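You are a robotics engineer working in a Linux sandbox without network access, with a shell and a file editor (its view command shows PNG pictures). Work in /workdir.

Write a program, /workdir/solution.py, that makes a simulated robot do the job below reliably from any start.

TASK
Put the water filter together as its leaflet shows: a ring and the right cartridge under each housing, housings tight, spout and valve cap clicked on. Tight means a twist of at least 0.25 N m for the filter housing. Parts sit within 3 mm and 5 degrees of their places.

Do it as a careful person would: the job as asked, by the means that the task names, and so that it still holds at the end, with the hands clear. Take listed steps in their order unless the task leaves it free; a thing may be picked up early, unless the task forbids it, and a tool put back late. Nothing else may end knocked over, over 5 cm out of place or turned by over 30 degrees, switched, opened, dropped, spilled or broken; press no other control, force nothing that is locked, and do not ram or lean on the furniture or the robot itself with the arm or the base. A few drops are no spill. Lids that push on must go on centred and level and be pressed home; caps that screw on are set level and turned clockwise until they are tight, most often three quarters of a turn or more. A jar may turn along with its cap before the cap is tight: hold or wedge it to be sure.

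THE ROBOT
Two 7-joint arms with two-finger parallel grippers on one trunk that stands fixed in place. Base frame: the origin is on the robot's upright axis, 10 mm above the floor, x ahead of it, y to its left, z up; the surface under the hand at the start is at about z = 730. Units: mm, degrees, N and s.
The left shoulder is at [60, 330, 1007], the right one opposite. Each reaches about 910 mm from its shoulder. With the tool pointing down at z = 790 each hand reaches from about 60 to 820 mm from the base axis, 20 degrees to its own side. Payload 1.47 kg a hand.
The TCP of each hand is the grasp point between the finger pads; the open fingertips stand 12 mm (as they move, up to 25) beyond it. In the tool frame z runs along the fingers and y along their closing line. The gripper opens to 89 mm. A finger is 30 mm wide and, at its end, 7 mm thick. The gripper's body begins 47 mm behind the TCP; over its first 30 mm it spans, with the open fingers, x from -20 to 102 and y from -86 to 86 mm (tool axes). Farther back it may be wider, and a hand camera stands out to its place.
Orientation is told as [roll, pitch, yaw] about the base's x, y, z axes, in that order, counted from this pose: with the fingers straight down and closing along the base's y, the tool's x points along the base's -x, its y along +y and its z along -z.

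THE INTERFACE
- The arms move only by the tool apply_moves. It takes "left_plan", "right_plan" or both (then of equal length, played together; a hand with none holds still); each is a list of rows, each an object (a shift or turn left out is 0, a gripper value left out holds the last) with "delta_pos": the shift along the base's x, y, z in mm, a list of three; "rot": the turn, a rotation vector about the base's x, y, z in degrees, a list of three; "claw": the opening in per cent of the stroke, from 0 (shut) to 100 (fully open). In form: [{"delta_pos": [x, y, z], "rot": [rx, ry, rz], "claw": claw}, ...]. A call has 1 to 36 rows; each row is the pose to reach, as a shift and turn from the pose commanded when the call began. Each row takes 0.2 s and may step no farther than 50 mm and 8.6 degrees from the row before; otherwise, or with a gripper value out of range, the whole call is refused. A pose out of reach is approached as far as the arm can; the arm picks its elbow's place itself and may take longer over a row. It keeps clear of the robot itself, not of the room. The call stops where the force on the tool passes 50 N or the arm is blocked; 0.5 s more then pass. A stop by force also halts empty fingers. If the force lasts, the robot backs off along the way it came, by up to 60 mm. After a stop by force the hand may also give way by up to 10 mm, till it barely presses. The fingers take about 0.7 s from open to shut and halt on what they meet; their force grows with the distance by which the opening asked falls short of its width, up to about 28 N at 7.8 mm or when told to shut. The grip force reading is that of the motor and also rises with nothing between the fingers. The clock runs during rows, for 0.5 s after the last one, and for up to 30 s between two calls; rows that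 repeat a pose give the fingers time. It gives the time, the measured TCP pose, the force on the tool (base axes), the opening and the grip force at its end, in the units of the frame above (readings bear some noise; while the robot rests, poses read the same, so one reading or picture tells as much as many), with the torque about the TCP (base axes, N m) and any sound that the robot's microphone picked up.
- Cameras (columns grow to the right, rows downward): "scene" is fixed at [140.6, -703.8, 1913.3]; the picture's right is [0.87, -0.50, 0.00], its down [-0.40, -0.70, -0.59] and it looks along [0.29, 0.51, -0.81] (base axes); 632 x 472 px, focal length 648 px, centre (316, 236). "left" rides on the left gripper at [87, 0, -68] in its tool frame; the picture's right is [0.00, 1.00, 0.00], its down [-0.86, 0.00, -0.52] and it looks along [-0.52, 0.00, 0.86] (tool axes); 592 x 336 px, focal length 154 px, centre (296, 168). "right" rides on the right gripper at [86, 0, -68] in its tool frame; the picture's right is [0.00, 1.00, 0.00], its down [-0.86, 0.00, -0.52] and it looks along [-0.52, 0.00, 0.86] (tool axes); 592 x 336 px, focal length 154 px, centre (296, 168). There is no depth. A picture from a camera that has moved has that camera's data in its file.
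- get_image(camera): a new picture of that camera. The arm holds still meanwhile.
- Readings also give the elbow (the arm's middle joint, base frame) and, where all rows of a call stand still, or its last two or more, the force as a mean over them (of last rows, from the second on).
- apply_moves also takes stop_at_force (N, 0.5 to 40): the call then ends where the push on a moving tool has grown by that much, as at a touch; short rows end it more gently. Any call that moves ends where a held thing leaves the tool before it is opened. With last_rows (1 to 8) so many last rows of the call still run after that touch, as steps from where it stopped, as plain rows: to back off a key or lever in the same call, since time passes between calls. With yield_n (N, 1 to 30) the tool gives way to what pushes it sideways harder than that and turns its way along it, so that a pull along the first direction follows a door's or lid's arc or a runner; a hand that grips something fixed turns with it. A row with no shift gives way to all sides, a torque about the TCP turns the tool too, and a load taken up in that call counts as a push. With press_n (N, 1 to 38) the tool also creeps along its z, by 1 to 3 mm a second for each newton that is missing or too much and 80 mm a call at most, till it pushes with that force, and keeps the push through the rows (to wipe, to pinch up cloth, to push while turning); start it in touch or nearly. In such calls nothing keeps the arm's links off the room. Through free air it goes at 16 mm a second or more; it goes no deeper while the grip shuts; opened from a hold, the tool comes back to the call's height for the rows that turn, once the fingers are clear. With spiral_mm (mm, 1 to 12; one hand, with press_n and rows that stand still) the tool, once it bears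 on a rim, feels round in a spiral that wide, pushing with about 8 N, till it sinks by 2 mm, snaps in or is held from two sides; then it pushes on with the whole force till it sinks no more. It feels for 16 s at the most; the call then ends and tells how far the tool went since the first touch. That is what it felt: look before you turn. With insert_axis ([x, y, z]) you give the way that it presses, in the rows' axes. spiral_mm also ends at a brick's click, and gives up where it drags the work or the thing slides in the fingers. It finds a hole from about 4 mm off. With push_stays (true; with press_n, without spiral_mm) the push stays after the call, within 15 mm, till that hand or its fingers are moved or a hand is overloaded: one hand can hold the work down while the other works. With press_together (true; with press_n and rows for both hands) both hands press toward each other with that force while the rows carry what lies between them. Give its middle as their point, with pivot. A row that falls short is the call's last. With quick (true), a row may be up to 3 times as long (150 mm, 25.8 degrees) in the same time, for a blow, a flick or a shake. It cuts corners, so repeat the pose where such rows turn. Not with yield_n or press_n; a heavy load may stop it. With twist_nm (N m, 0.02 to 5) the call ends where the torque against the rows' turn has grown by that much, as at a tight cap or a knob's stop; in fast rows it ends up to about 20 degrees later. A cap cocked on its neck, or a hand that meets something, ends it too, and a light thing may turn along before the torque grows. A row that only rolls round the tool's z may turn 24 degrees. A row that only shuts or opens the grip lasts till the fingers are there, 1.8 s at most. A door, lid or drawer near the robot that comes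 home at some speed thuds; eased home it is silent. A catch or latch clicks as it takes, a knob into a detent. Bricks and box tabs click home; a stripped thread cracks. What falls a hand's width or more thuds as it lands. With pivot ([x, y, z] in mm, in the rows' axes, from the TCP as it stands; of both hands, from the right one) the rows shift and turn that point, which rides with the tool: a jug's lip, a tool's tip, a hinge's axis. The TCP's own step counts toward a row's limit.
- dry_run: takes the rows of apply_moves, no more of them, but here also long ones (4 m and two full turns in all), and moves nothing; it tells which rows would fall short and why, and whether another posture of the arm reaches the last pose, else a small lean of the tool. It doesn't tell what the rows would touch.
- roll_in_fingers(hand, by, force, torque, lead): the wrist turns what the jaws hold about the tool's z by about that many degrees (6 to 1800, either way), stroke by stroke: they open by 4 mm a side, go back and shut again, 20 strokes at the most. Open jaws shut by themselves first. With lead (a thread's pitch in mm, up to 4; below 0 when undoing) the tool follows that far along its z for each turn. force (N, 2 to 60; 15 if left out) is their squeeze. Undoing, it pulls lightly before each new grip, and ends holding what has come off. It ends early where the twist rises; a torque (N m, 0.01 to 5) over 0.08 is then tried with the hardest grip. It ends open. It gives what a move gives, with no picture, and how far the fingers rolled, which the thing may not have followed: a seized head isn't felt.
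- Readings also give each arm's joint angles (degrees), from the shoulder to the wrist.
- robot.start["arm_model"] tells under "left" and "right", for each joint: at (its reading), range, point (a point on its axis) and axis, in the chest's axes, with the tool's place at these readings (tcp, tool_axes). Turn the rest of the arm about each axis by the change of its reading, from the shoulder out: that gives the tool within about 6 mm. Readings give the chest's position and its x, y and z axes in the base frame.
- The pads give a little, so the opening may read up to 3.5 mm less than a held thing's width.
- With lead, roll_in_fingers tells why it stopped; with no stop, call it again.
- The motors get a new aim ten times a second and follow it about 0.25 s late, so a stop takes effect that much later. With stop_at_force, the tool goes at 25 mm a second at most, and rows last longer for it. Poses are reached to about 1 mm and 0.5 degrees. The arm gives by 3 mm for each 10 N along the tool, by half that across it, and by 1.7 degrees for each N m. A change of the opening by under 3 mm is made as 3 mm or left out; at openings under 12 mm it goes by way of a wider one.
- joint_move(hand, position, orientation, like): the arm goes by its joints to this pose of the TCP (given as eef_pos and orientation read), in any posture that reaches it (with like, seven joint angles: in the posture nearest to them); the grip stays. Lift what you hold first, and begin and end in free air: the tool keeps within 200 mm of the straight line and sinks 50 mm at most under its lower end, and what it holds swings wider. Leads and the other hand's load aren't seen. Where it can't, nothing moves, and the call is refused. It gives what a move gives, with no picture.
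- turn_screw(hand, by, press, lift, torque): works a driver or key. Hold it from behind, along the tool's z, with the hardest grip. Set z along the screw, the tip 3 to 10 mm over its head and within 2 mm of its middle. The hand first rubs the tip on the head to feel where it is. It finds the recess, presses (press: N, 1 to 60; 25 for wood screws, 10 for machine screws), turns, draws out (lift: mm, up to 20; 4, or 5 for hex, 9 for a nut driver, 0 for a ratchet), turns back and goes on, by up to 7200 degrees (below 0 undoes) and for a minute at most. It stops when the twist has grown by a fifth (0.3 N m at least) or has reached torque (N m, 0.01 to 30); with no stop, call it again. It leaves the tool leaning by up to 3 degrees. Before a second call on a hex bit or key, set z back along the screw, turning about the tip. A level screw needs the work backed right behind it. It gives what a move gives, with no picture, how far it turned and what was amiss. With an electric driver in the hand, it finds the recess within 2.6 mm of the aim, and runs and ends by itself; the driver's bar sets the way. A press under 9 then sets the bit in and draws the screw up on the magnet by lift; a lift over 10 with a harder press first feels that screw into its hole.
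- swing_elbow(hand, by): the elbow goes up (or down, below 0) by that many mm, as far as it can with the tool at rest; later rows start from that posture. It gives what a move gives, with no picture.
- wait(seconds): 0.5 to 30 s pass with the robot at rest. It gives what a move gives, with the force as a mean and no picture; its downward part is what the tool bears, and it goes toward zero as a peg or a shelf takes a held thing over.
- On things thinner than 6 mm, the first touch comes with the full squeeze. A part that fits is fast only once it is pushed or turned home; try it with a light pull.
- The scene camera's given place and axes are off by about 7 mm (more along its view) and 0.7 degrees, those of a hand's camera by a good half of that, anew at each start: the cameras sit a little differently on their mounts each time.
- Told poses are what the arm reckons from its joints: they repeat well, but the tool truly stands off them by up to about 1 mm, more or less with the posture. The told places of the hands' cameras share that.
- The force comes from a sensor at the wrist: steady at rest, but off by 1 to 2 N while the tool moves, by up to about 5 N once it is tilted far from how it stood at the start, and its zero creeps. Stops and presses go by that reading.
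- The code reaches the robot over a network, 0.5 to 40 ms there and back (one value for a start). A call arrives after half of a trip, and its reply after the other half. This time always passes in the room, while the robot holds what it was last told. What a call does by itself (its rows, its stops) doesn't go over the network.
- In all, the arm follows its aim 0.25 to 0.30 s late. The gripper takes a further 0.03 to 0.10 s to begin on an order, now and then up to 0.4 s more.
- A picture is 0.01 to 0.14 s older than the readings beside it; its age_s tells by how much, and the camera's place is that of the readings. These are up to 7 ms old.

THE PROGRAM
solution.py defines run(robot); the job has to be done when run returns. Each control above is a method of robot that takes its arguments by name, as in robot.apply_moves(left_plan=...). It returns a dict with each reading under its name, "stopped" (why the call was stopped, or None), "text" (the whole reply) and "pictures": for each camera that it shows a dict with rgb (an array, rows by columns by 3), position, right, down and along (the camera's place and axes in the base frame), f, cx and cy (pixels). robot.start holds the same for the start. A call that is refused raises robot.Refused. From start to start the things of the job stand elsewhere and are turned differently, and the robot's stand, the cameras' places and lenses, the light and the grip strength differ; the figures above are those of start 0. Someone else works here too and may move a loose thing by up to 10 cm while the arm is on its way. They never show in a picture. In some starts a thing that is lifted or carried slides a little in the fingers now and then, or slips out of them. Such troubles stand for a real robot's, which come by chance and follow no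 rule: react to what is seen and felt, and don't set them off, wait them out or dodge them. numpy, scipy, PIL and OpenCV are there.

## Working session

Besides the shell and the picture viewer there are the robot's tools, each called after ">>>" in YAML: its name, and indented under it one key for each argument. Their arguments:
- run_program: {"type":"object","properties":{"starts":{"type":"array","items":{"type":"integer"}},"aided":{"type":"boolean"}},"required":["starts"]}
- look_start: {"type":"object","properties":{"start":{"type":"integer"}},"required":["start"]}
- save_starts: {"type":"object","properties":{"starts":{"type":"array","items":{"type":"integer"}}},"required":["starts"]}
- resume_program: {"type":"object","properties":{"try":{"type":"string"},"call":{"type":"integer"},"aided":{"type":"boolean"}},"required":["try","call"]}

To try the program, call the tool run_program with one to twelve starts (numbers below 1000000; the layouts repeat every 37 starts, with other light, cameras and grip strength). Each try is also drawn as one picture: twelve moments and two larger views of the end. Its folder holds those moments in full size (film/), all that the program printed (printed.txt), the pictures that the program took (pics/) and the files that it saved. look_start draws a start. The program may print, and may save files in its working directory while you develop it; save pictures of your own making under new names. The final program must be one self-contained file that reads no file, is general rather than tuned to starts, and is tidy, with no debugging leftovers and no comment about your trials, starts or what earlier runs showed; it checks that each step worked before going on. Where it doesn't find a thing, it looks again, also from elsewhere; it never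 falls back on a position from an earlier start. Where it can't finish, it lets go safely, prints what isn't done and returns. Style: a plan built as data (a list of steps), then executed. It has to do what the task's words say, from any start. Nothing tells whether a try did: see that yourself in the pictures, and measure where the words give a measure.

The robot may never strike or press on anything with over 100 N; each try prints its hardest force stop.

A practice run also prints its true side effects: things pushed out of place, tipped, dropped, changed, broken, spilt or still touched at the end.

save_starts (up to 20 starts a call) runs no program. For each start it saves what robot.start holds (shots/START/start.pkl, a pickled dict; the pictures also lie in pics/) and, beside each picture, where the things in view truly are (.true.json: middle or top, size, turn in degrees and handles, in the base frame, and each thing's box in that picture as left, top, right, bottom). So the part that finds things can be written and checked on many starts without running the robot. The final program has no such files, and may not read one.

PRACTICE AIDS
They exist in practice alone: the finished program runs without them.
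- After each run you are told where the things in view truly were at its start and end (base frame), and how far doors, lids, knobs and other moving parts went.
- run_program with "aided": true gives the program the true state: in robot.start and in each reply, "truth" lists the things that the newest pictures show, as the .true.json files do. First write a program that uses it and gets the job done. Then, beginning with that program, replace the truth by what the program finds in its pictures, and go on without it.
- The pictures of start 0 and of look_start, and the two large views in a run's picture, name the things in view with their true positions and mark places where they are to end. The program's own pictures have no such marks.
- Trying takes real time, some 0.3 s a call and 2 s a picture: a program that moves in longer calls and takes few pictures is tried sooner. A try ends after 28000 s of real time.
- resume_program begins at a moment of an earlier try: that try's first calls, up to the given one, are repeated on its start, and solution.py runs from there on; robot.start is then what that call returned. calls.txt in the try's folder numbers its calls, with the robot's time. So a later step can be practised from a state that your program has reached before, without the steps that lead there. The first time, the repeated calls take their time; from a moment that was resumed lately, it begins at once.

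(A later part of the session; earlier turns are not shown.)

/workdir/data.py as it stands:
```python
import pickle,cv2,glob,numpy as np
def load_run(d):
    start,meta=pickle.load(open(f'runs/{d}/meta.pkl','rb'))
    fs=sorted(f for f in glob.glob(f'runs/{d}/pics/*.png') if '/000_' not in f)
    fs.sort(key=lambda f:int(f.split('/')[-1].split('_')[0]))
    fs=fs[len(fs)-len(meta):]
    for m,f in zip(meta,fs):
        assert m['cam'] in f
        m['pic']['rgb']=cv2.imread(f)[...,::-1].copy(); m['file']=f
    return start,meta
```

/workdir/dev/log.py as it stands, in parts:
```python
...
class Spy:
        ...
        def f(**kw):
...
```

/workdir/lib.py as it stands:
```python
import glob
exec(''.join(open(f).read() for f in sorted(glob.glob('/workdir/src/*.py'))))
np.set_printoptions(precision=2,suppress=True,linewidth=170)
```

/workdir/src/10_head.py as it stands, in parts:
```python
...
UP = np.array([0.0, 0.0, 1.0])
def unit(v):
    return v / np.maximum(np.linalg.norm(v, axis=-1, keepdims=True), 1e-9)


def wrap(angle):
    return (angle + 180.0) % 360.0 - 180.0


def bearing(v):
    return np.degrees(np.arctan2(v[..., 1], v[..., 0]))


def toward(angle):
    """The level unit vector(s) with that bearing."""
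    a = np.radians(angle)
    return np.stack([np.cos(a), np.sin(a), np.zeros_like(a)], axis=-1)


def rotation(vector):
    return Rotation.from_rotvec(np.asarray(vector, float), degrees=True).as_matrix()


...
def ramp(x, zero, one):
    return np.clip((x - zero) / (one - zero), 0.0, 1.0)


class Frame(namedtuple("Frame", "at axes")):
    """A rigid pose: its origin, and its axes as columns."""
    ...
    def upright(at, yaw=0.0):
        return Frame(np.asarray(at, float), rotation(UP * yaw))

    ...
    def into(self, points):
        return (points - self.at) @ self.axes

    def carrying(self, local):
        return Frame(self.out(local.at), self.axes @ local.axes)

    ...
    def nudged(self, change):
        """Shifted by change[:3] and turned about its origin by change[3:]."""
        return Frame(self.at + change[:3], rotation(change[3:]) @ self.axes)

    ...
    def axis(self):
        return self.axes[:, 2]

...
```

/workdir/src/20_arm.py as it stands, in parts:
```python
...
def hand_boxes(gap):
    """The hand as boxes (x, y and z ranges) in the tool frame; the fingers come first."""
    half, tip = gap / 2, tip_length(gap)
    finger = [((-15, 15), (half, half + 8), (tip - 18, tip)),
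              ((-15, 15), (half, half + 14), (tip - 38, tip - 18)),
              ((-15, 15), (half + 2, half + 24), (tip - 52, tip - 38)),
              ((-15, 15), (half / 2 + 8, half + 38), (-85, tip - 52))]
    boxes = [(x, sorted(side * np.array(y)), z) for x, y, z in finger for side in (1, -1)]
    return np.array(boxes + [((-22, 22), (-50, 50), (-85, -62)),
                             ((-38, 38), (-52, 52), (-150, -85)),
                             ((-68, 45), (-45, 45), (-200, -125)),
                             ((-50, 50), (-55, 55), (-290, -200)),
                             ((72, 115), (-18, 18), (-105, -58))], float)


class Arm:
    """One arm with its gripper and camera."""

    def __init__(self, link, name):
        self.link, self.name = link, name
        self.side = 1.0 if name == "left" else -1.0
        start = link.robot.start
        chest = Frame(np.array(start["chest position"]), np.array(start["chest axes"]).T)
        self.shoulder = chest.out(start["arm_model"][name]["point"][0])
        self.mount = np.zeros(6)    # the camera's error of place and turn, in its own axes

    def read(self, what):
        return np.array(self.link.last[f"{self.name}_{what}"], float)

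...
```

View /workdir/v/a.png

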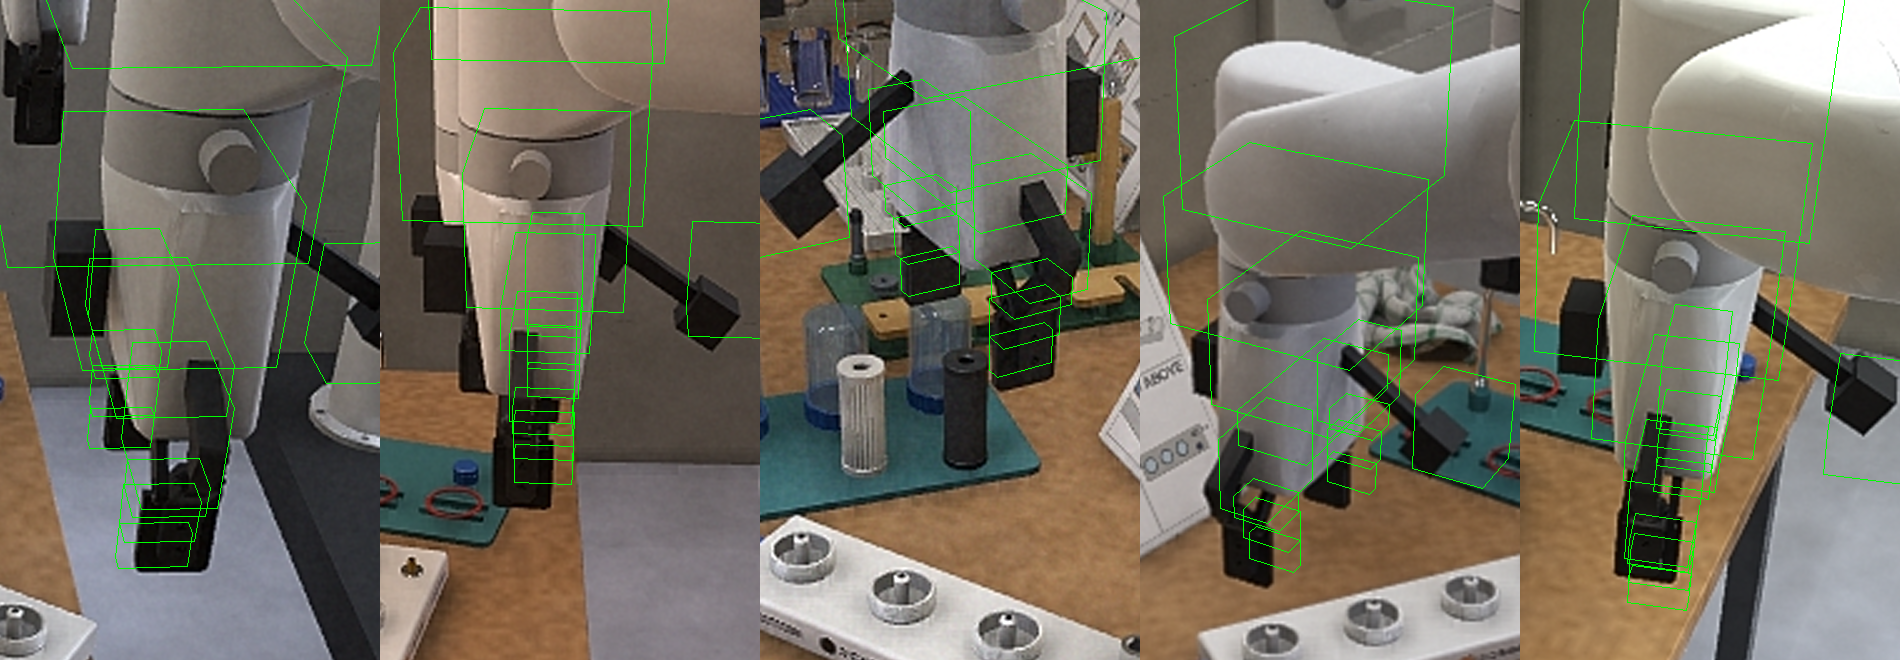

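View /workdir/v/b.png

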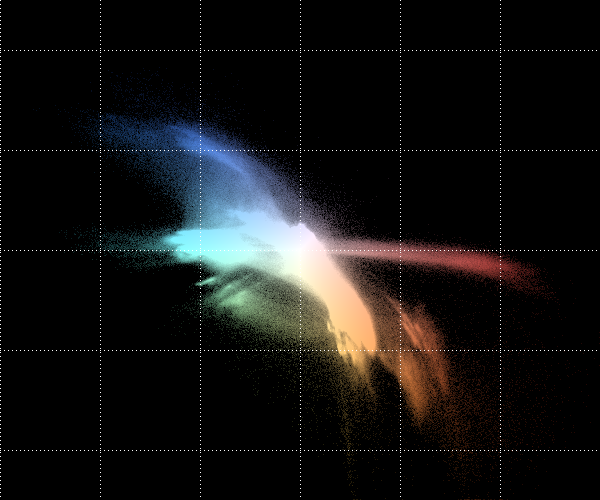

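```bash
cd /workdir; python3 - <<'E'
s=open('src/20_arm.py').read()
a=s.index("    return np.array(boxes + ["); b=s.index("class Arm")
s=s[:a]+"""    return np.array(boxes + [((-22, 22), (-50, 50), (-75, -46)),
                             ((-60, 38), (-25, 25), (-125, -73)),
                             ((-38, 38), (-52, 52), (-150, -75)),
                             ((-42, 42), (-60, 60), (-180, -150)),
                             ((-50, 50), (-55, 55), (-290, -180)),
                             ((68, 103), (-14, 14), (-90, -48))], float)


"""+s[b:]
open('src/20_arm.py','w').write(s)
E
cat > src/30_view.py <<'E'
# ---------------------------------------------------------------- pictures

WOOD = np.array([136.0, 100.0, 67.0], np.float32)   # pictures are balanced to give the bench this colour

# Membership (0 to 1) of each colour, from u = log(R/G), v = log(B/G) and the level against the bench.
COLOURS = {
    "wood": lambda u, v, level: ramp(abs(u - 0.31), 0.17, 0.11) * ramp(abs(v + 0.40), 0.21, 0.14),
    "teal": lambda u, v, level: ramp(u, -0.05, -0.25) * ramp(abs(v - 0.02), 0.22, 0.12),
    "white": lambda u, v, level: ramp(np.hypot(u - 0.05, v + 0.06), 0.27, 0.17) * ramp(level, 0.5, 0.8),
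    "black": lambda u, v, level: ramp(np.hypot(u, v), 0.36, 0.24) * ramp(level, 0.85, 0.6),
    "orange": lambda u, v, level: ramp(u, 0.40, 0.50) * ramp(v + 0.25 * u, 0.0, -0.12),
    "red": lambda u, v, level: ramp(u + 2 * np.minimum(v, 0), 0.02, 0.25),
    "blue": lambda u, v, level: ramp(v, 0.24, 0.42) * ramp(u, -0.05, -0.2) * ramp(level, 0.08, 0.16),
    "tint": lambda u, v, level: ramp(v + 0.45 * u, -0.15, -0.06) * ramp(v - u, -0.12, 0.03)
    * ramp(level, 0.25, 0.45),
}


class View:
    """A hand camera's picture, with the state of the hand when it was taken."""

    def __init__(self, arm, picture):
        self.arm, self.tool, self.gap = arm, arm.frame, arm.gap
        self.told = Frame(np.array(picture["position"], float),
                          np.array([picture["right"], picture["down"], picture["along"]], float).T)
        self.focal, self.centre = picture["f"], np.array([picture["cx"], picture["cy"]]) - 0.5
        self.rgb = picture["rgb"].astype(np.float32) + 4
        red, green, blue = cv2.split(cv2.blur(self.rgb, (5, 5)))
        bench = (abs(np.log(red / green) - 0.31) < 0.14) & (abs(np.log(blue / green) + 0.41) < 0.14)
        self.rgb *= WOOD / np.median(self.rgb[bench], axis=0) if bench.sum() > 1500 else 1
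        self.layers = {"rgb": self.rgb, "open": self.unhidden()}

    def camera(self, mount=None):
        mount = self.arm.mount if mount is None else mount
        return self.told.carrying(Frame(mount[:3], rotation(mount[3:])))

    def project(self, points, mount=None):
        local = self.camera(mount).into(points)
        return local[..., :2] / np.maximum(local[..., 2:], 1.0) * self.focal + self.centre

    def unhidden(self):
        """1 where the hand itself is not in the picture."""
        mask = np.ones(self.rgb.shape[:2], np.uint8)
        for box in hand_boxes(self.gap)[:9]:
            corners = self.project(self.tool.out(list(product(*box))))
            cv2.fillConvexPoly(mask, cv2.convexHull(np.round(corners).astype(np.int32)), 0)
        margin = 3 if self.arm.mount.any() else 21
        return cv2.erode(mask, np.ones((margin, margin), np.uint8)).astype(np.float32)

    def layer(self, name):
        if name not in self.layers:
            red, green, blue = cv2.split(cv2.GaussianBlur(self.rgb, (0, 0), 0.7))
            self.layers[name] = COLOURS[name](np.log(red / green), np.log(blue / green), green / WOOD[1])
        return self.layers[name]

    def sample(self, name, pixels):
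        """A layer's values at pixels of any array shape; 0 outside the picture."""
        image, flat = self.layer(name), pixels.reshape(-1, 2)
        grid = np.resize(np.clip(flat, -9, 9999), (len(flat) // 512 + 1, 512, 2)).astype(np.float32)
        values = cv2.remap(image, grid, None, cv2.INTER_LINEAR).reshape(-1, *image.shape[2:])
        return values[:len(flat)].reshape(pixels.shape[:-1] + image.shape[2:])


def evidence(views, colour, points):
    """The mean membership of points in a colour, over the views that show them."""
    total = seen = 0.0
    for view in views:
        pixels = view.project(points)
        weight = view.sample("open", pixels)
        total, seen = total + weight * view.sample(colour, pixels), seen + weight
    return total / np.maximum(seen, 1.0)


def grid(xs, ys, z):
    return np.stack(np.broadcast_arrays(xs[:, None], ys[None, :], z), axis=-1).astype(float)


# ---------------------------------------------------------------- shapes
# outline(eyes) takes camera places (n, 3) in the shape's own frame.  It gives points on the
# silhouette (n, k, 3), their outward normals square to the line of sight, and which of them count.

def sight_normals(points, tangents, outward, eyes):
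    normals = unit(np.cross(tangents, points - eyes[:, None]))
    return normals * np.sign((normals * outward).sum(-1, keepdims=True))


class Slab:
    """A flat block with rounded edges that stands on z = 0."""

    def __init__(self, colour, back, front, width, height, fillet):
        self.colour, self.height, self.fillet = colour, height, fillet
        self.middle, self.size = np.array([(back + front) / 2, 0, 0]), np.array([front - back, width])
        xs, ys = np.arange(back + 14, front - 13, 8.0), np.arange(12 - width / 2, width / 2 - 11, 4.0)
        self.rim = np.array([(x, s * width / 2, 0) for s in (1, -1) for x in xs]
                            + [(x, y, 0) for x in (front, back) for y in ys])
        self.outward = np.repeat(toward(np.array([90.0, -90, 0, 180])), [len(xs)] * 2 + [len(ys)] * 2, 0)

    def outline(self, eyes):
        side_shows = ((eyes[:, None] - self.rim) * self.outward).sum(-1) > 0
        z = np.where(side_shows, self.fillet, self.height - self.fillet)
        core = self.rim - self.fillet * self.outward + z[..., None] * UP
        normals = sight_normals(core, np.cross(UP, self.outward), self.outward, eyes)
        return core + self.fillet * normals, normals, np.ones(z.shape, bool)

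    def outside(self, points):
        """The level distance of points from the footprint; below 0 within it."""
        beyond = abs(points - self.middle)[..., :2] - self.size / 2
        return np.linalg.norm(np.maximum(beyond, 0), axis=-1) + np.minimum(beyond.max(-1), 0)


class Drum:
    """A cylinder about the z axis."""

    def __init__(self, colour, radius, low, high, ends=(-1, 1), weight=1.0):
        self.colour, self.radius, self.low, self.high = colour, radius, low, high
        self.ends, self.weight = ends, weight

    def outline(self, eyes):
        radial, pieces = toward(np.arange(0, 360, 10.0)), []
        wall_shows = eyes @ radial.T > self.radius
        for end in self.ends:
            z = self.high if end > 0 else self.low
            points = np.broadcast_to(self.radius * radial + z * UP, wall_shows.shape + (3,))
            normals = sight_normals(points, np.cross(UP, radial), radial + end * UP, eyes)
            pieces.append((points, normals, wall_shows != (end * (eyes[:, 2:] - z) > 0)))
        away = np.linalg.norm(eyes[:, :2], axis=1)
        spread = np.degrees(np.arccos(self.radius / np.maximum(away, self.radius)))
        heights = np.arange(self.low + 3, self.high - 2, 5.0)[:, None] * UP
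        for side in (1, -1):
            normals = toward(bearing(eyes) + side * spread)[:, None] + 0 * heights
            counts = np.broadcast_to(away[:, None] > 1.5 * self.radius, normals.shape[:2])
            pieces.append((self.radius * normals + heights, normals, counts))
        return [np.concatenate(piece, axis=1) for piece in zip(*pieces)]

    def distance(self, points):
        beyond = np.stack([np.linalg.norm(points[..., :2], axis=-1) - self.radius,
                           np.maximum(self.low - points[..., 2], points[..., 2] - self.high)], axis=-1)
        return np.linalg.norm(np.maximum(beyond, 0), axis=-1) + np.minimum(beyond.max(-1), 0)

    @cached_property
    def surface(self):
        heights = np.linspace(self.low, self.high, 2 + int(self.high - self.low) // 16)
        return np.concatenate([self.radius * toward(np.arange(0, 360, 30.0)) + z * UP for z in heights])


class Tube:
    """A round section along a curve."""

    weight = 1.0

    def __init__(self, colour, radius, curve):
        self.colour, self.radius, self.surface = colour, radius, curve
        self.tangents = unit(np.gradient(curve, axis=0))

    def outline(self, eyes):
        normals = unit(np.cross(self.tangents, self.surface - eyes[:, None]))
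        normals = np.concatenate([normals, -normals], axis=1)
        points = np.tile(self.surface, (2, 1)) + self.radius * normals
        return points, normals, np.ones(normals.shape[:2], bool)

    def distance(self, points):
        return np.linalg.norm(points[..., None, :] - self.surface, axis=-1).min(-1) - self.radius


BASE = Slab("white", -130.0, 210.0, 100.0, 32.0, 4.0)    # its origin is under the middle spigot
BOARD = Slab("teal", -140.0, 140.0, 175.0, 8.0, 0.5)


# ---------------------------------------------------------------- fitting outlines to pictures

class Edges:
    """The edges that a view shows near a shape's expected outline."""

    def __init__(self, view, shape, frame, reach):
        points, normals, counts = (a[0] for a in shape.outline(frame.into(view.camera().at)[None]))
        points, normals = points[counts], normals[counts]
        pixels = view.project(frame.out(points))
        across = view.project(frame.out(points + normals)) - pixels
        scale, across = np.linalg.norm(across, axis=1), unit(across)

        def along(name, offsets):
            return view.sample(name, pixels[:, None] + offsets[..., None] * across[:, None])

        offsets = np.arange(-reach, reach + 0.1, 0.5)[None]
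        inner = (along(shape.colour, offsets - 1) + along(shape.colour, offsets - 2)) / 2
        if isinstance(shape, Slab):
            step = inner + (along("wood", offsets + 1.5) + along("wood", offsets + 3)) / 2 - 1
        else:
            step = inner - (along(shape.colour, offsets + 1) + along(shape.colour, offsets + 2)) / 2
        step *= along("open", offsets - 2) * along("open", offsets + 2)
        best = np.argmax(step - 0.2 * abs(offsets) / reach, axis=1)
        found = offsets[0, best]
        for _ in range(2):  # place the edge finely by unmixing the colours on its two sides
            rgb = along("rgb", found[:, None] + np.linspace(-2, 2, 9))
            contrast = rgb[:, :1] - rgb[:, -1:]
            share = ((rgb - rgb[:, -1:]) * contrast).sum(-1) / ((contrast ** 2).sum(-1) + 1e-3)
            found = found + np.clip(0.5 * (np.clip(share, 0, 1).sum(1) - 0.5) - 2, -1, 1)
        good = (step[np.arange(len(best)), best] > 0.45) & (scale > 0.3)
        self.view, self.points, self.across = view, points[good], across[good]
        self.target = (pixels * across).sum(1)[good] + found[good]
        self.expected = int(((view.sample("open", pixels) > 0.9) & (scale > 0.3)).sum())

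    def errors(self, frame, mount=None):
        return (self.view.project(frame.out(self.points), mount) * self.across).sum(1) - self.target


def solve(errors, start, spread):
    """Robust least squares on pixel errors, with each unknown expected within its spread of 0."""
    def residuals(x):
        e = errors(x)
        return np.concatenate([np.sign(e) * np.sqrt(np.log1p((e / 0.6) ** 2)) * 0.6, x / spread])
    return least_squares(residuals, start, x_scale=np.minimum(spread, 1.0), max_nfev=12).x


def find_slab(views, slab, table, xs, ys, yaws, avoid=()):
    """The frame at which a slab's colour, with bare bench round it, fits the views best."""
    cell, cells = xs[1] - xs[0], grid(xs, ys, table + slab.height)
    inside, around = (evidence(views, c, cells).astype(np.float32) for c in (slab.colour, "wood"))
    for other in avoid:
        inside[slab.outside(other.into(cells)) < 20] = 0
    span = np.arange(-40, 41) * 5.0 if cell == 5 else np.arange(-200, 201, cell)
    best = (-1.0, None)
    for yaw in yaws:
        beyond = slab.outside(grid(span, span, 0.0) @ rotation(UP * yaw) + slab.middle)
        masks = (beyond < 0, (beyond > 0) & (beyond < 22))
        score = sum(cv2.filter2D(image, -1, (mask / mask.sum()).astype(np.float32), borderType=cv2.BORDER_CONSTANT)
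                    for image, mask in zip((inside, around), masks))
        i, j = np.unravel_index(score.argmax(), score.shape)
        if score[i, j] > best[0]:
            best = (score[i, j], Frame.upright([xs[i], ys[j], table] - rotation(UP * yaw) @ slab.middle, yaw))
    return best[1] if best[0] > 1.15 else None


def reverse(slab, frame):
    return frame.carrying(Frame.upright(2 * slab.middle, 180.0))


def calibrate(arms, views, slabs):
    """Fit the cameras' mounts, the bench's height and the (slab, frame) pairs to all views at once."""
    def frames(x):
        return [frame.nudged([x[1 + 3 * i], x[2 + 3 * i], x[0], 0, 0, x[3 + 3 * i]])
                for i, (_, frame) in enumerate(slabs)]

    def mounts(x):
        return dict(zip(arms, x[1 + 3 * len(slabs):].reshape(-1, 6)))

    def errors(x):
        placed, mounted = frames(x), mounts(x)
        return np.concatenate([e.errors(placed[i], mounted[e.view.arm]) for i, e in edges])

    spread = np.array([30.0] + [30, 30, 10] * len(slabs) + [4, 4, 8, 0.6, 0.6, 0.6] * len(arms))
    x = np.zeros(len(spread))
    for reach in (14, 10, 6, 3, 2):
        edges = [(i, Edges(view, slabs[i][0], frame, reach)) for i, frame in enumerate(frames(x)) for view in views]
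        x = solve(errors, x, spread)
        for arm, mount in mounts(x).items():
            arm.mount = mount
    for view in views:
        view.layers["open"] = view.unhidden()
    return frames(x), float(np.median(abs(errors(x))))


E
cat >> data.py <<'E'
class FakeRobot:
    def __init__(s,start): s.start=start
def views_of(d,G,tags=None):
    start,M=load_run(d); link=G['Link'](FakeRobot(start)); arms={n:G['Arm'](link,n) for n in('left','right')}
    def mk(m):
        link.last={**link.last,**m['read']}; v=G['View'](arms[m['cam']],m['pic']); v.tag=m['tag']; v.truth=m['truth']; v.raw=m['pic']['rgb']; return v
    return start,M,arms,mk
E
cat > t_cal.py <<'E'
from lib import *; from data import *; from mont import *
import time,sys
out={}
for r in [0,4,8,9,27,29,35,30]:
    start,M,arms,mk=views_of(f'009_start{r}',globals()); t=time.time()
    V=[mk(m) for m in M if m['cam']!='scene' and m['tag'] in('survey','calib')]; S=[v for v in V if v.tag=='survey']
    xs,ys=np.arange(200,1000,5.),np.arange(-850,750,5.)
    b=find_slab(S,BASE,740,xs,ys,range(0,180,4)); b1=find_slab(S,BOARD,740,xs,ys,range(-88,92,4)); b2=find_slab(S,BOARD,740,xs,ys,range(-88,92,4),[b1])
    t1=time.time()
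    F,e=calibrate(list(arms.values()),V,[(BASE,b),(BOARD,b1),(BOARD,b2)])
    B=[t for t in start['truth'] if 'base' in t['name']][0]; f=F[0]
    if abs(wrap(f.yaw-B['yaw']))>90: f=F[0]=reverse(BASE,f)
    print(r,'err %.2f'%e,f.out([34,0,28])-B['centre'],'%.2f'%wrap(f.yaw-B['yaw']),arms['left'].mount,arms['right'].mount,'%.1f %.1f'%(t1-t,time.time()-t1))
    # check with the holes
    for a in arms.values():
        res=[]
        for X in f.out([[u,0,56] for u in(-85,0,85)]):
            obs=[]
            for v in V:
                if v.arm is not a or v.tag!='calib': continue
                u,w=np.round(v.project(X)).astype(int)
                if not(8<u<580 and 8<w<200): continue
                g=v.rgb.mean(2); q=g[w-3:w+4,u-3:u+4]; yy,xx=np.mgrid[-3:4,-3:4]; ins=xx**2+yy**2<7
                m=np.clip((q[ins].min()+np.percentile(q,80))/2-q,0,None)*ins
                obs.append((v,[u+(m*xx).sum()/m.sum(),w+(m*yy).sum()/m.sum()]))
            res.append(least_squares(lambda d:np.concatenate([v.project(X+d)-o for v,o in obs]),np.zeros(3),loss='soft_l1',f_scale=.3).x@f.axes)
        print('    ',*res)
    out[r]=(F,{n:a.mount for n,a in arms.items()})
pickle.dump({r:([tuple(f) for f in F],m) for r,(F,m) in out.items()},open('cal9.pkl','wb'))
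E
python3 t_cal.py
```

```text
0 err 0.16 [ 0.92 -0.48  0.15] -0.13 [ 4.11 -3.1   0.31 -0.23 -0.11  0.11] [-3.14  1.78 -6.99 -0.01 -0.27  0.15] 0.8 1.3
     [0.17 0.09 1.2 ] [-0.19 -0.07  0.41] [ 0.21 -0.24 -0.15]
     [ 0.04 -0.26  0.32] [ 0.3  -0.29  0.17] [ 0.62 -0.11 -0.39]
4 err 0.18 [ 0.96  0.63 -0.53] 0.00 [ 3.37 -1.88 -1.86 -0.05 -0.14  0.27] [ 1.48  3.69 -5.61 -0.13  0.19  0.01] 0.8 1.3
     [ 0.03 -0.2   0.14] [0.05 0.24 0.28] [0.28 0.33 0.21]
     [-0.15 -0.07  0.28] [-0.29  0.25  0.13] [0.46 0.06 0.77]
8 err 0.18 [-0.4  -0.43 -0.61] -0.07 [ 1.88 -2.05 -4.07  0.17  0.1   0.01] [ 1.43  1.33 -1.19 -0.12 -0.4   0.16] 0.7 1.3
     [-0.28 -0.26  0.73] [-0.19 -0.18  0.89] [ 0.02 -0.19 -0.04]
     [-0.09 -0.12  0.28] [-0.02 -0.39 -0.18] [ 0.03 -0.23  0.26]
9 err 0.16 [ 0.07 -0.43  0.3 ] 0.00 [ 5.04  2.31 -6.53  0.06 -0.15  0.25] [-2.55 -1.56 -0.14 -0.54  0.15 -0.16] 0.7 1.3
     [-0.85  0.68  2.72] [-0.05  0.36  1.52] [0.28 0.54 1.33]
     [0.14 0.29 0.67] [ 0.19 -0.02 -0.45] [ 0.07 -0.16  0.63]Traceback (most recent call last):
  File "/workdir/t_cal.py", line 10, in <module>
    F,e=calibrate(list(arms.values()),V,[(BASE,b),(BOARD,b1),(BOARD,b2)])
        ~~~~~~~~~^^^^^^^^^^^^^^^^^^^^^^^^^^^^^^^^^^^^^^^^^^^^^^^^^^^^^^^^
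  File "<string>", line 526, in calibrate
  File "<string>", line 513, in frames
AttributeError: 'NoneType' object has no attribute 'nudged'
```

```bash
cd /workdir && ls -la . src dev runs | head -120 && cat src/10_head.py src/20_arm.py
```

```text
.:
total 76
drwxr-xr-x  9 agent agent  4096 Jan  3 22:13 .
drwxr-xr-x 22 root  root   4096 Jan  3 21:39 ..
-rw-r--r--  1 agent agent   822 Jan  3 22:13 data.py
drwxr-xr-x  2 agent agent  4096 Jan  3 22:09 dev
-rw-r--r--  1 agent agent  2638 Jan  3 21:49 geo1.py
-rw-r--r--  1 agent agent   151 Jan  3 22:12 lib.py
-rw-r--r--  1 agent agent   812 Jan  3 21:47 mont.py
drwxr-xr-x  2 agent agent  4096 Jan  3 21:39 pics
drwxr-xr-x 16 agent agent  4096 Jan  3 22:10 runs
drwxr-xr-x 39 agent agent  4096 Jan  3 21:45 shots
-rw-r--r--  1 agent agent 14065 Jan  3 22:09 solution.py
drwxr-xr-x  2 agent agent  4096 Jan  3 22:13 src
drwxr-xr-x  3 agent agent  4096 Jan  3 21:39 start0
-rw-r--r--  1 agent agent  1797 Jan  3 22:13 t_cal.py
-rw-r--r--  1 agent agent   236 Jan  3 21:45 tr.py
drwxr-xr-x  2 agent agent  4096 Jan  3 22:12 v

dev:
total 36
drwxr-xr-x 2 agent agent 4096 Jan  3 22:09 .
drwxr-xr-x 9 agent agent 4096 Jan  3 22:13 ..
-rw-r--r-- 1 agent agent 1926 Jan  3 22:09 c1.py
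-rw-r--r-- 1 agent agent 1020 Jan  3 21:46 e1.py
-rw-r--r-- 1 agent agent 1009 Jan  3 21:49 e2.py
-rw-r--r-- 1 agent agent 1521 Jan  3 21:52 e3.py
-rw-r--r-- 1 agent agent 1008 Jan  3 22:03 e4.py
-rw-r--r-- 1 agent agent 1739 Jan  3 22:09 log.py
-rw-r--r-- 1 agent agent 3040 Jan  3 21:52 xlib.py

runs:
total 64
drwxr-xr-x 16 agent agent 4096 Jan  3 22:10 .
drwxr-xr-x  9 agent agent 4096 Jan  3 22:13 ..
drwxr-xr-x  3 agent agent 4096 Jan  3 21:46 003_start6
drwxr-xr-x  4 agent agent 4096 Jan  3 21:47 004_start21
drwxr-xr-x  4 agent agent 4096 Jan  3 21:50 005_start21
drwxr-xr-x  4 agent agent 4096 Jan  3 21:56 006_start21
drwxr-xr-x  4 agent agent 4096 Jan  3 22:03 007_start21
drwxr-xr-x  4 agent agent 4096 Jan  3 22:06 008_start21
drwxr-xr-x  4 agent agent 4096 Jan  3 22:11 009_start0
drwxr-xr-x  4 agent agent 4096 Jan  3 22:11 009_start27
drwxr-xr-x  4 agent agent 4096 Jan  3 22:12 009_start29
drwxr-xr-x  4 agent agent 4096 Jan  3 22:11 009_start30
drwxr-xr-x  4 agent agent 4096 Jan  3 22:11 009_start35
drwxr-xr-x  4 agent agent 4096 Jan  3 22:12 009_start4
drwxr-xr-x  4 agent agent 4096 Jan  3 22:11 009_start8
drwxr-xr-x  4 agent agent 4096 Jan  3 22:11 009_start9

src:
total 36
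drwxr-xr-x 2 agent agent  4096 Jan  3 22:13 .
drwxr-xr-x 9 agent agent  4096 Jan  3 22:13 ..
-rw-r--r-- 1 agent agent  3351 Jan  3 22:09 10_head.py
-rw-r--r-- 1 agent agent  7114 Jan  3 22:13 20_arm.py
-rw-r--r-- 1 agent agent 13295 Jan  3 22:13 30_view.py
"""Assemble the three-stage water filter as its leaflet shows.

The hand cameras are calibrated on the outlines of the filter base and the two boards, and every
part is located by fitting its outline.  PLAN lists the leaflet's steps.  Each step is a loop of
look, carry, fasten and check, so a part that lies down, is out of one hand's reach, has been
moved or has slipped is simply taken up again from where it is seen.

Units: mm, degrees, N and N m, in the robot's base frame unless a name says otherwise.
"""
from collections import namedtuple
from functools import cached_property
from itertools import product

import cv2
import numpy as np
from scipy import ndimage
from scipy.optimize import least_squares
from scipy.spatial.transform import Rotation


class Trouble(Exception):
    """An action did not work out."""


# ---------------------------------------------------------------- geometry

UP = np.array([0.0, 0.0, 1.0])


def unit(v):
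    return v / np.maximum(np.linalg.norm(v, axis=-1, keepdims=True), 1e-9)


def wrap(angle):
    return (angle + 180.0) % 360.0 - 180.0


def bearing(v):
    return np.degrees(np.arctan2(v[..., 1], v[..., 0]))


def toward(angle):
    """The level unit vector(s) with that bearing."""
    a = np.radians(angle)
    return np.stack([np.cos(a), np.sin(a), np.zeros_like(a)], axis=-1)


def rotation(vector):
    return Rotation.from_rotvec(np.asarray(vector, float), degrees=True).as_matrix()


def flat_distance(a, b):
    return np.linalg.norm((a - b)[..., :2], axis=-1)


def ramp(x, zero, one):
    return np.clip((x - zero) / (one - zero), 0.0, 1.0)


class Frame(namedtuple("Frame", "at axes")):
    """A rigid pose: its origin, and its axes as columns."""

    @staticmethod
    def upright(at, yaw=0.0):
        return Frame(np.asarray(at, float), rotation(UP * yaw))

    def out(self, points):
        return np.asarray(points, float) @ self.axes.T + self.at

    def into(self, points):
        return (points - self.at) @ self.axes

    def carrying(self, local):
        return Frame(self.out(local.at), self.axes @ local.axes)

    def seen_from(self, other):
        return Frame(other.into(self.at), other.axes.T @ self.axes)

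    def nudged(self, change):
        """Shifted by change[:3] and turned about its origin by change[3:]."""
        return Frame(self.at + change[:3], rotation(change[3:]) @ self.axes)

    def shifted(self, shift):
        return Frame(self.at + shift, self.axes)

    @property
    def axis(self):
        return self.axes[:, 2]

    @property
    def yaw(self):
        return float(bearing(self.axes[:, 0]))

    @property
    def tilt(self):
        return float(np.degrees(np.arccos(np.clip(self.axes[2, 2], -1, 1))))


class Pose(namedtuple("Pose", "at turn lean")):
    """A tool pose whose closing line is level.

    turn is the bearing of the camera's side; a positive lean points the fingers to that side.
    """

    @property
    def frame(self):
        side, a = toward(self.turn), np.radians(self.lean)
        x, z = side * np.cos(a) + UP * np.sin(a), side * np.sin(a) - UP * np.cos(a)
        return Frame(self.at, np.column_stack([x, toward(self.turn - 90.0), z]))

    def shifted(self, shift):
        return Pose(self.at + shift, self.turn, self.lean)

    def at_height(self, z):
        return self.shifted(UP * (z - self.at[2]))


# ---------------------------------------------------------------- the arms

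FULL_GAP = 88.8
LOOK_DOWN = 31.0            # the lean at which a hand's camera looks straight down
CAMERA = np.array([86.5, 0.0, -68.0])
TOOL_LENGTH, WRIST_OFFSET, ARM_SPAN = 247.0, 76.0, 648.0
MAX_ROWS = 36


def tip_length(gap):
    """How far the fingertips stand beyond the TCP: they swing on 55 mm links."""
    return np.sqrt(55.0 ** 2 - (gap / 2 - 8.9) ** 2) - 30.0


def hand_boxes(gap):
    """The hand as boxes (x, y and z ranges) in the tool frame; the fingers come first."""
    half, tip = gap / 2, tip_length(gap)
    finger = [((-15, 15), (half, half + 8), (tip - 18, tip)),
              ((-15, 15), (half, half + 14), (tip - 38, tip - 18)),
              ((-15, 15), (half + 2, half + 24), (tip - 52, tip - 38)),
              ((-15, 15), (half / 2 + 8, half + 38), (-85, tip - 52))]
    boxes = [(x, sorted(side * np.array(y)), z) for x, y, z in finger for side in (1, -1)]
    return np.array(boxes + [((-22, 22), (-50, 50), (-75, -46)),
                             ((-60, 38), (-25, 25), (-125, -73)),
                             ((-38, 38), (-52, 52), (-150, -75)),
                             ((-42, 42), (-60, 60), (-180, -150)),
                             ((-50, 50), (-55, 55), (-290, -180)),
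                             ((68, 103), (-14, 14), (-90, -48))], float)


class Arm:
    """One arm with its gripper and camera."""

    def __init__(self, link, name):
        self.link, self.name = link, name
        self.side = 1.0 if name == "left" else -1.0
        start = link.robot.start
        chest = Frame(np.array(start["chest position"]), np.array(start["chest axes"]).T)
        self.shoulder = chest.out(start["arm_model"][name]["point"][0])
        self.mount = np.zeros(6)    # the camera's error of place and turn, in its own axes

    def read(self, what):
        return np.array(self.link.last[f"{self.name}_{what}"], float)

    @property
    def gap(self):
        return float(self.read("finger_gap"))

    @property
    def frame(self):
        turned = Rotation.from_euler("xyz", self.read("orientation"), degrees=True).as_matrix()
        return Frame(self.read("eef_pos"), turned @ np.diag([-1.0, 1.0, -1.0]))

    @property
    def pose(self):
        at, axes = self.frame
        return Pose(at, float(bearing(axes[:, 1])) + 90.0,
                    float(np.degrees(np.arctan2(axes[2, 0], -axes[2, 2]))))

    def heading(self, pose):
        return bearing(pose.at - TOOL_LENGTH * pose.frame.axis - self.shoulder)

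    def slack(self, pose):
        """How far a pose lies inside the arm's reach and the wrist's range; below 0, outside."""
        along, heading = pose.frame.axis, self.heading(pose)
        outward = toward(heading)
        wrist = (pose.at - TOOL_LENGTH * along - self.shoulder
                 - WRIST_OFFSET * unit(outward - along * (outward @ along)))
        return min(ARM_SPAN - 8 - np.linalg.norm(wrist), wrist @ outward - 130,
                   2 * (158 - abs(wrap(pose.turn - heading))))

    def park_pose(self):
        at = self.shoulder + [310.0, 110.0 * self.side, 30.0]
        return Pose(at, 0.0, LOOK_DOWN - 6)

    def untangle(self):
        """Go to the parking place, with the elbow up and the wrist in the middle of its range."""
        pose = self.park_pose()
        angles = Rotation.from_matrix(pose.frame.axes @ np.diag([-1.0, 1.0, -1.0]))
        swing = -self.side * float(self.heading(pose))
        self.link.call("joint_move", hand=self.name, position=pose.at.tolist(),
                       orientation=angles.as_euler("xyz", degrees=True).tolist(),
                       like=[swing, -35, 0, 125, 0, 60, swing])

    def rows_to(self, poses, step, turn_step):
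        """Rows through the poses that never turn the wrist across the end of its range."""
        origin, last, rows = self.frame, self.pose, []
        wrist = self.side * self.read("joint angles")[6]
        for pose in poses:
            swing = wrap(self.heading(pose) - self.heading(last))
            turn = wrap(wrist + pose.turn - last.turn - swing) - wrist + swing
            wrist += turn - swing
            shift, lean = pose.at - last.at, pose.lean - last.lean
            size = max(np.linalg.norm(shift) / step, np.hypot(turn, lean) / turn_step)
            shares = list(np.arange(1, np.ceil(size) + 1) / max(np.ceil(size), 1)) or [1.0]
            if size > 1:
                shares.insert(-1, 1 - 0.25 / len(shares))
            for s in shares:
                at, axes = Pose(last.at + s * shift, last.turn + s * turn, last.lean + s * lean).frame
                spin = Rotation.from_matrix(axes @ origin.axes.T).as_rotvec(degrees=True)
                rows.append({"delta_pos": (at - origin.at).tolist(), "rot": spin.tolist()})
            last = pose
        return rows

    def play(self, rows, **options):
        """Run rows of any number; tells whether something stopped them."""
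        shift, turn = np.zeros(3), Rotation.identity()
        for first in range(0, len(rows), MAX_ROWS):
            plan = []
            for row in rows[first:first + MAX_ROWS]:
                at = np.array(row.get("delta_pos", np.zeros(3)))
                spin = Rotation.from_rotvec(row.get("rot", np.zeros(3)), degrees=True)
                plan.append({**row, "delta_pos": (at - shift).tolist(),
                             "rot": (spin * turn.inv()).as_rotvec(degrees=True).tolist()})
            if self.link.call("apply_moves", **{f"{self.name}_plan": plan}, **options)["stopped"]:
                return True
            shift, turn = at, spin
        return False

    def move(self, *poses, gap=None, step=42.0):
        """Move through free air."""
        rows = self.rows_to(poses, step, 7.5)
        rows.append(dict(rows[-1]))
        if gap is not None:
            rows[0]["claw"] = min(100.0, 100.0 * gap / FULL_GAP)
        if self.play(rows):
            raise Trouble(f"the {self.name} arm was stopped on its way")
        if np.linalg.norm(self.frame.at - poses[-1].at) > 8:
            raise Trouble(f"the {self.name} arm fell short")

    def feel_to(self, pose, force, step=5.0):
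        """Move slowly; tells whether the hand met that force on the way."""
        return self.play(self.rows_to([pose], step, 4.0), stop_at_force=force)

    def set_gap(self, gap):
        claw = float(np.clip(100.0 * gap / FULL_GAP, 0, 100))
        self.link.call("apply_moves", **{f"{self.name}_plan": [{"claw": claw}]})


class Link:
    """The way to the robot; it keeps the last readings and what has been heard."""

    def __init__(self, robot):
        self.robot, self.last, self.heard = robot, robot.start, ""

    def call(self, control, **arguments):
        try:
            reply = getattr(self.robot, control)(**arguments)
        except self.robot.Refused as refusal:
            raise Trouble(f"{control} was refused: {refusal}") from refusal
        self.last = {**self.last, **reply}
        self.heard += " ".join(line for line in reply["text"].splitlines() if line.startswith("heard"))
        return reply
```

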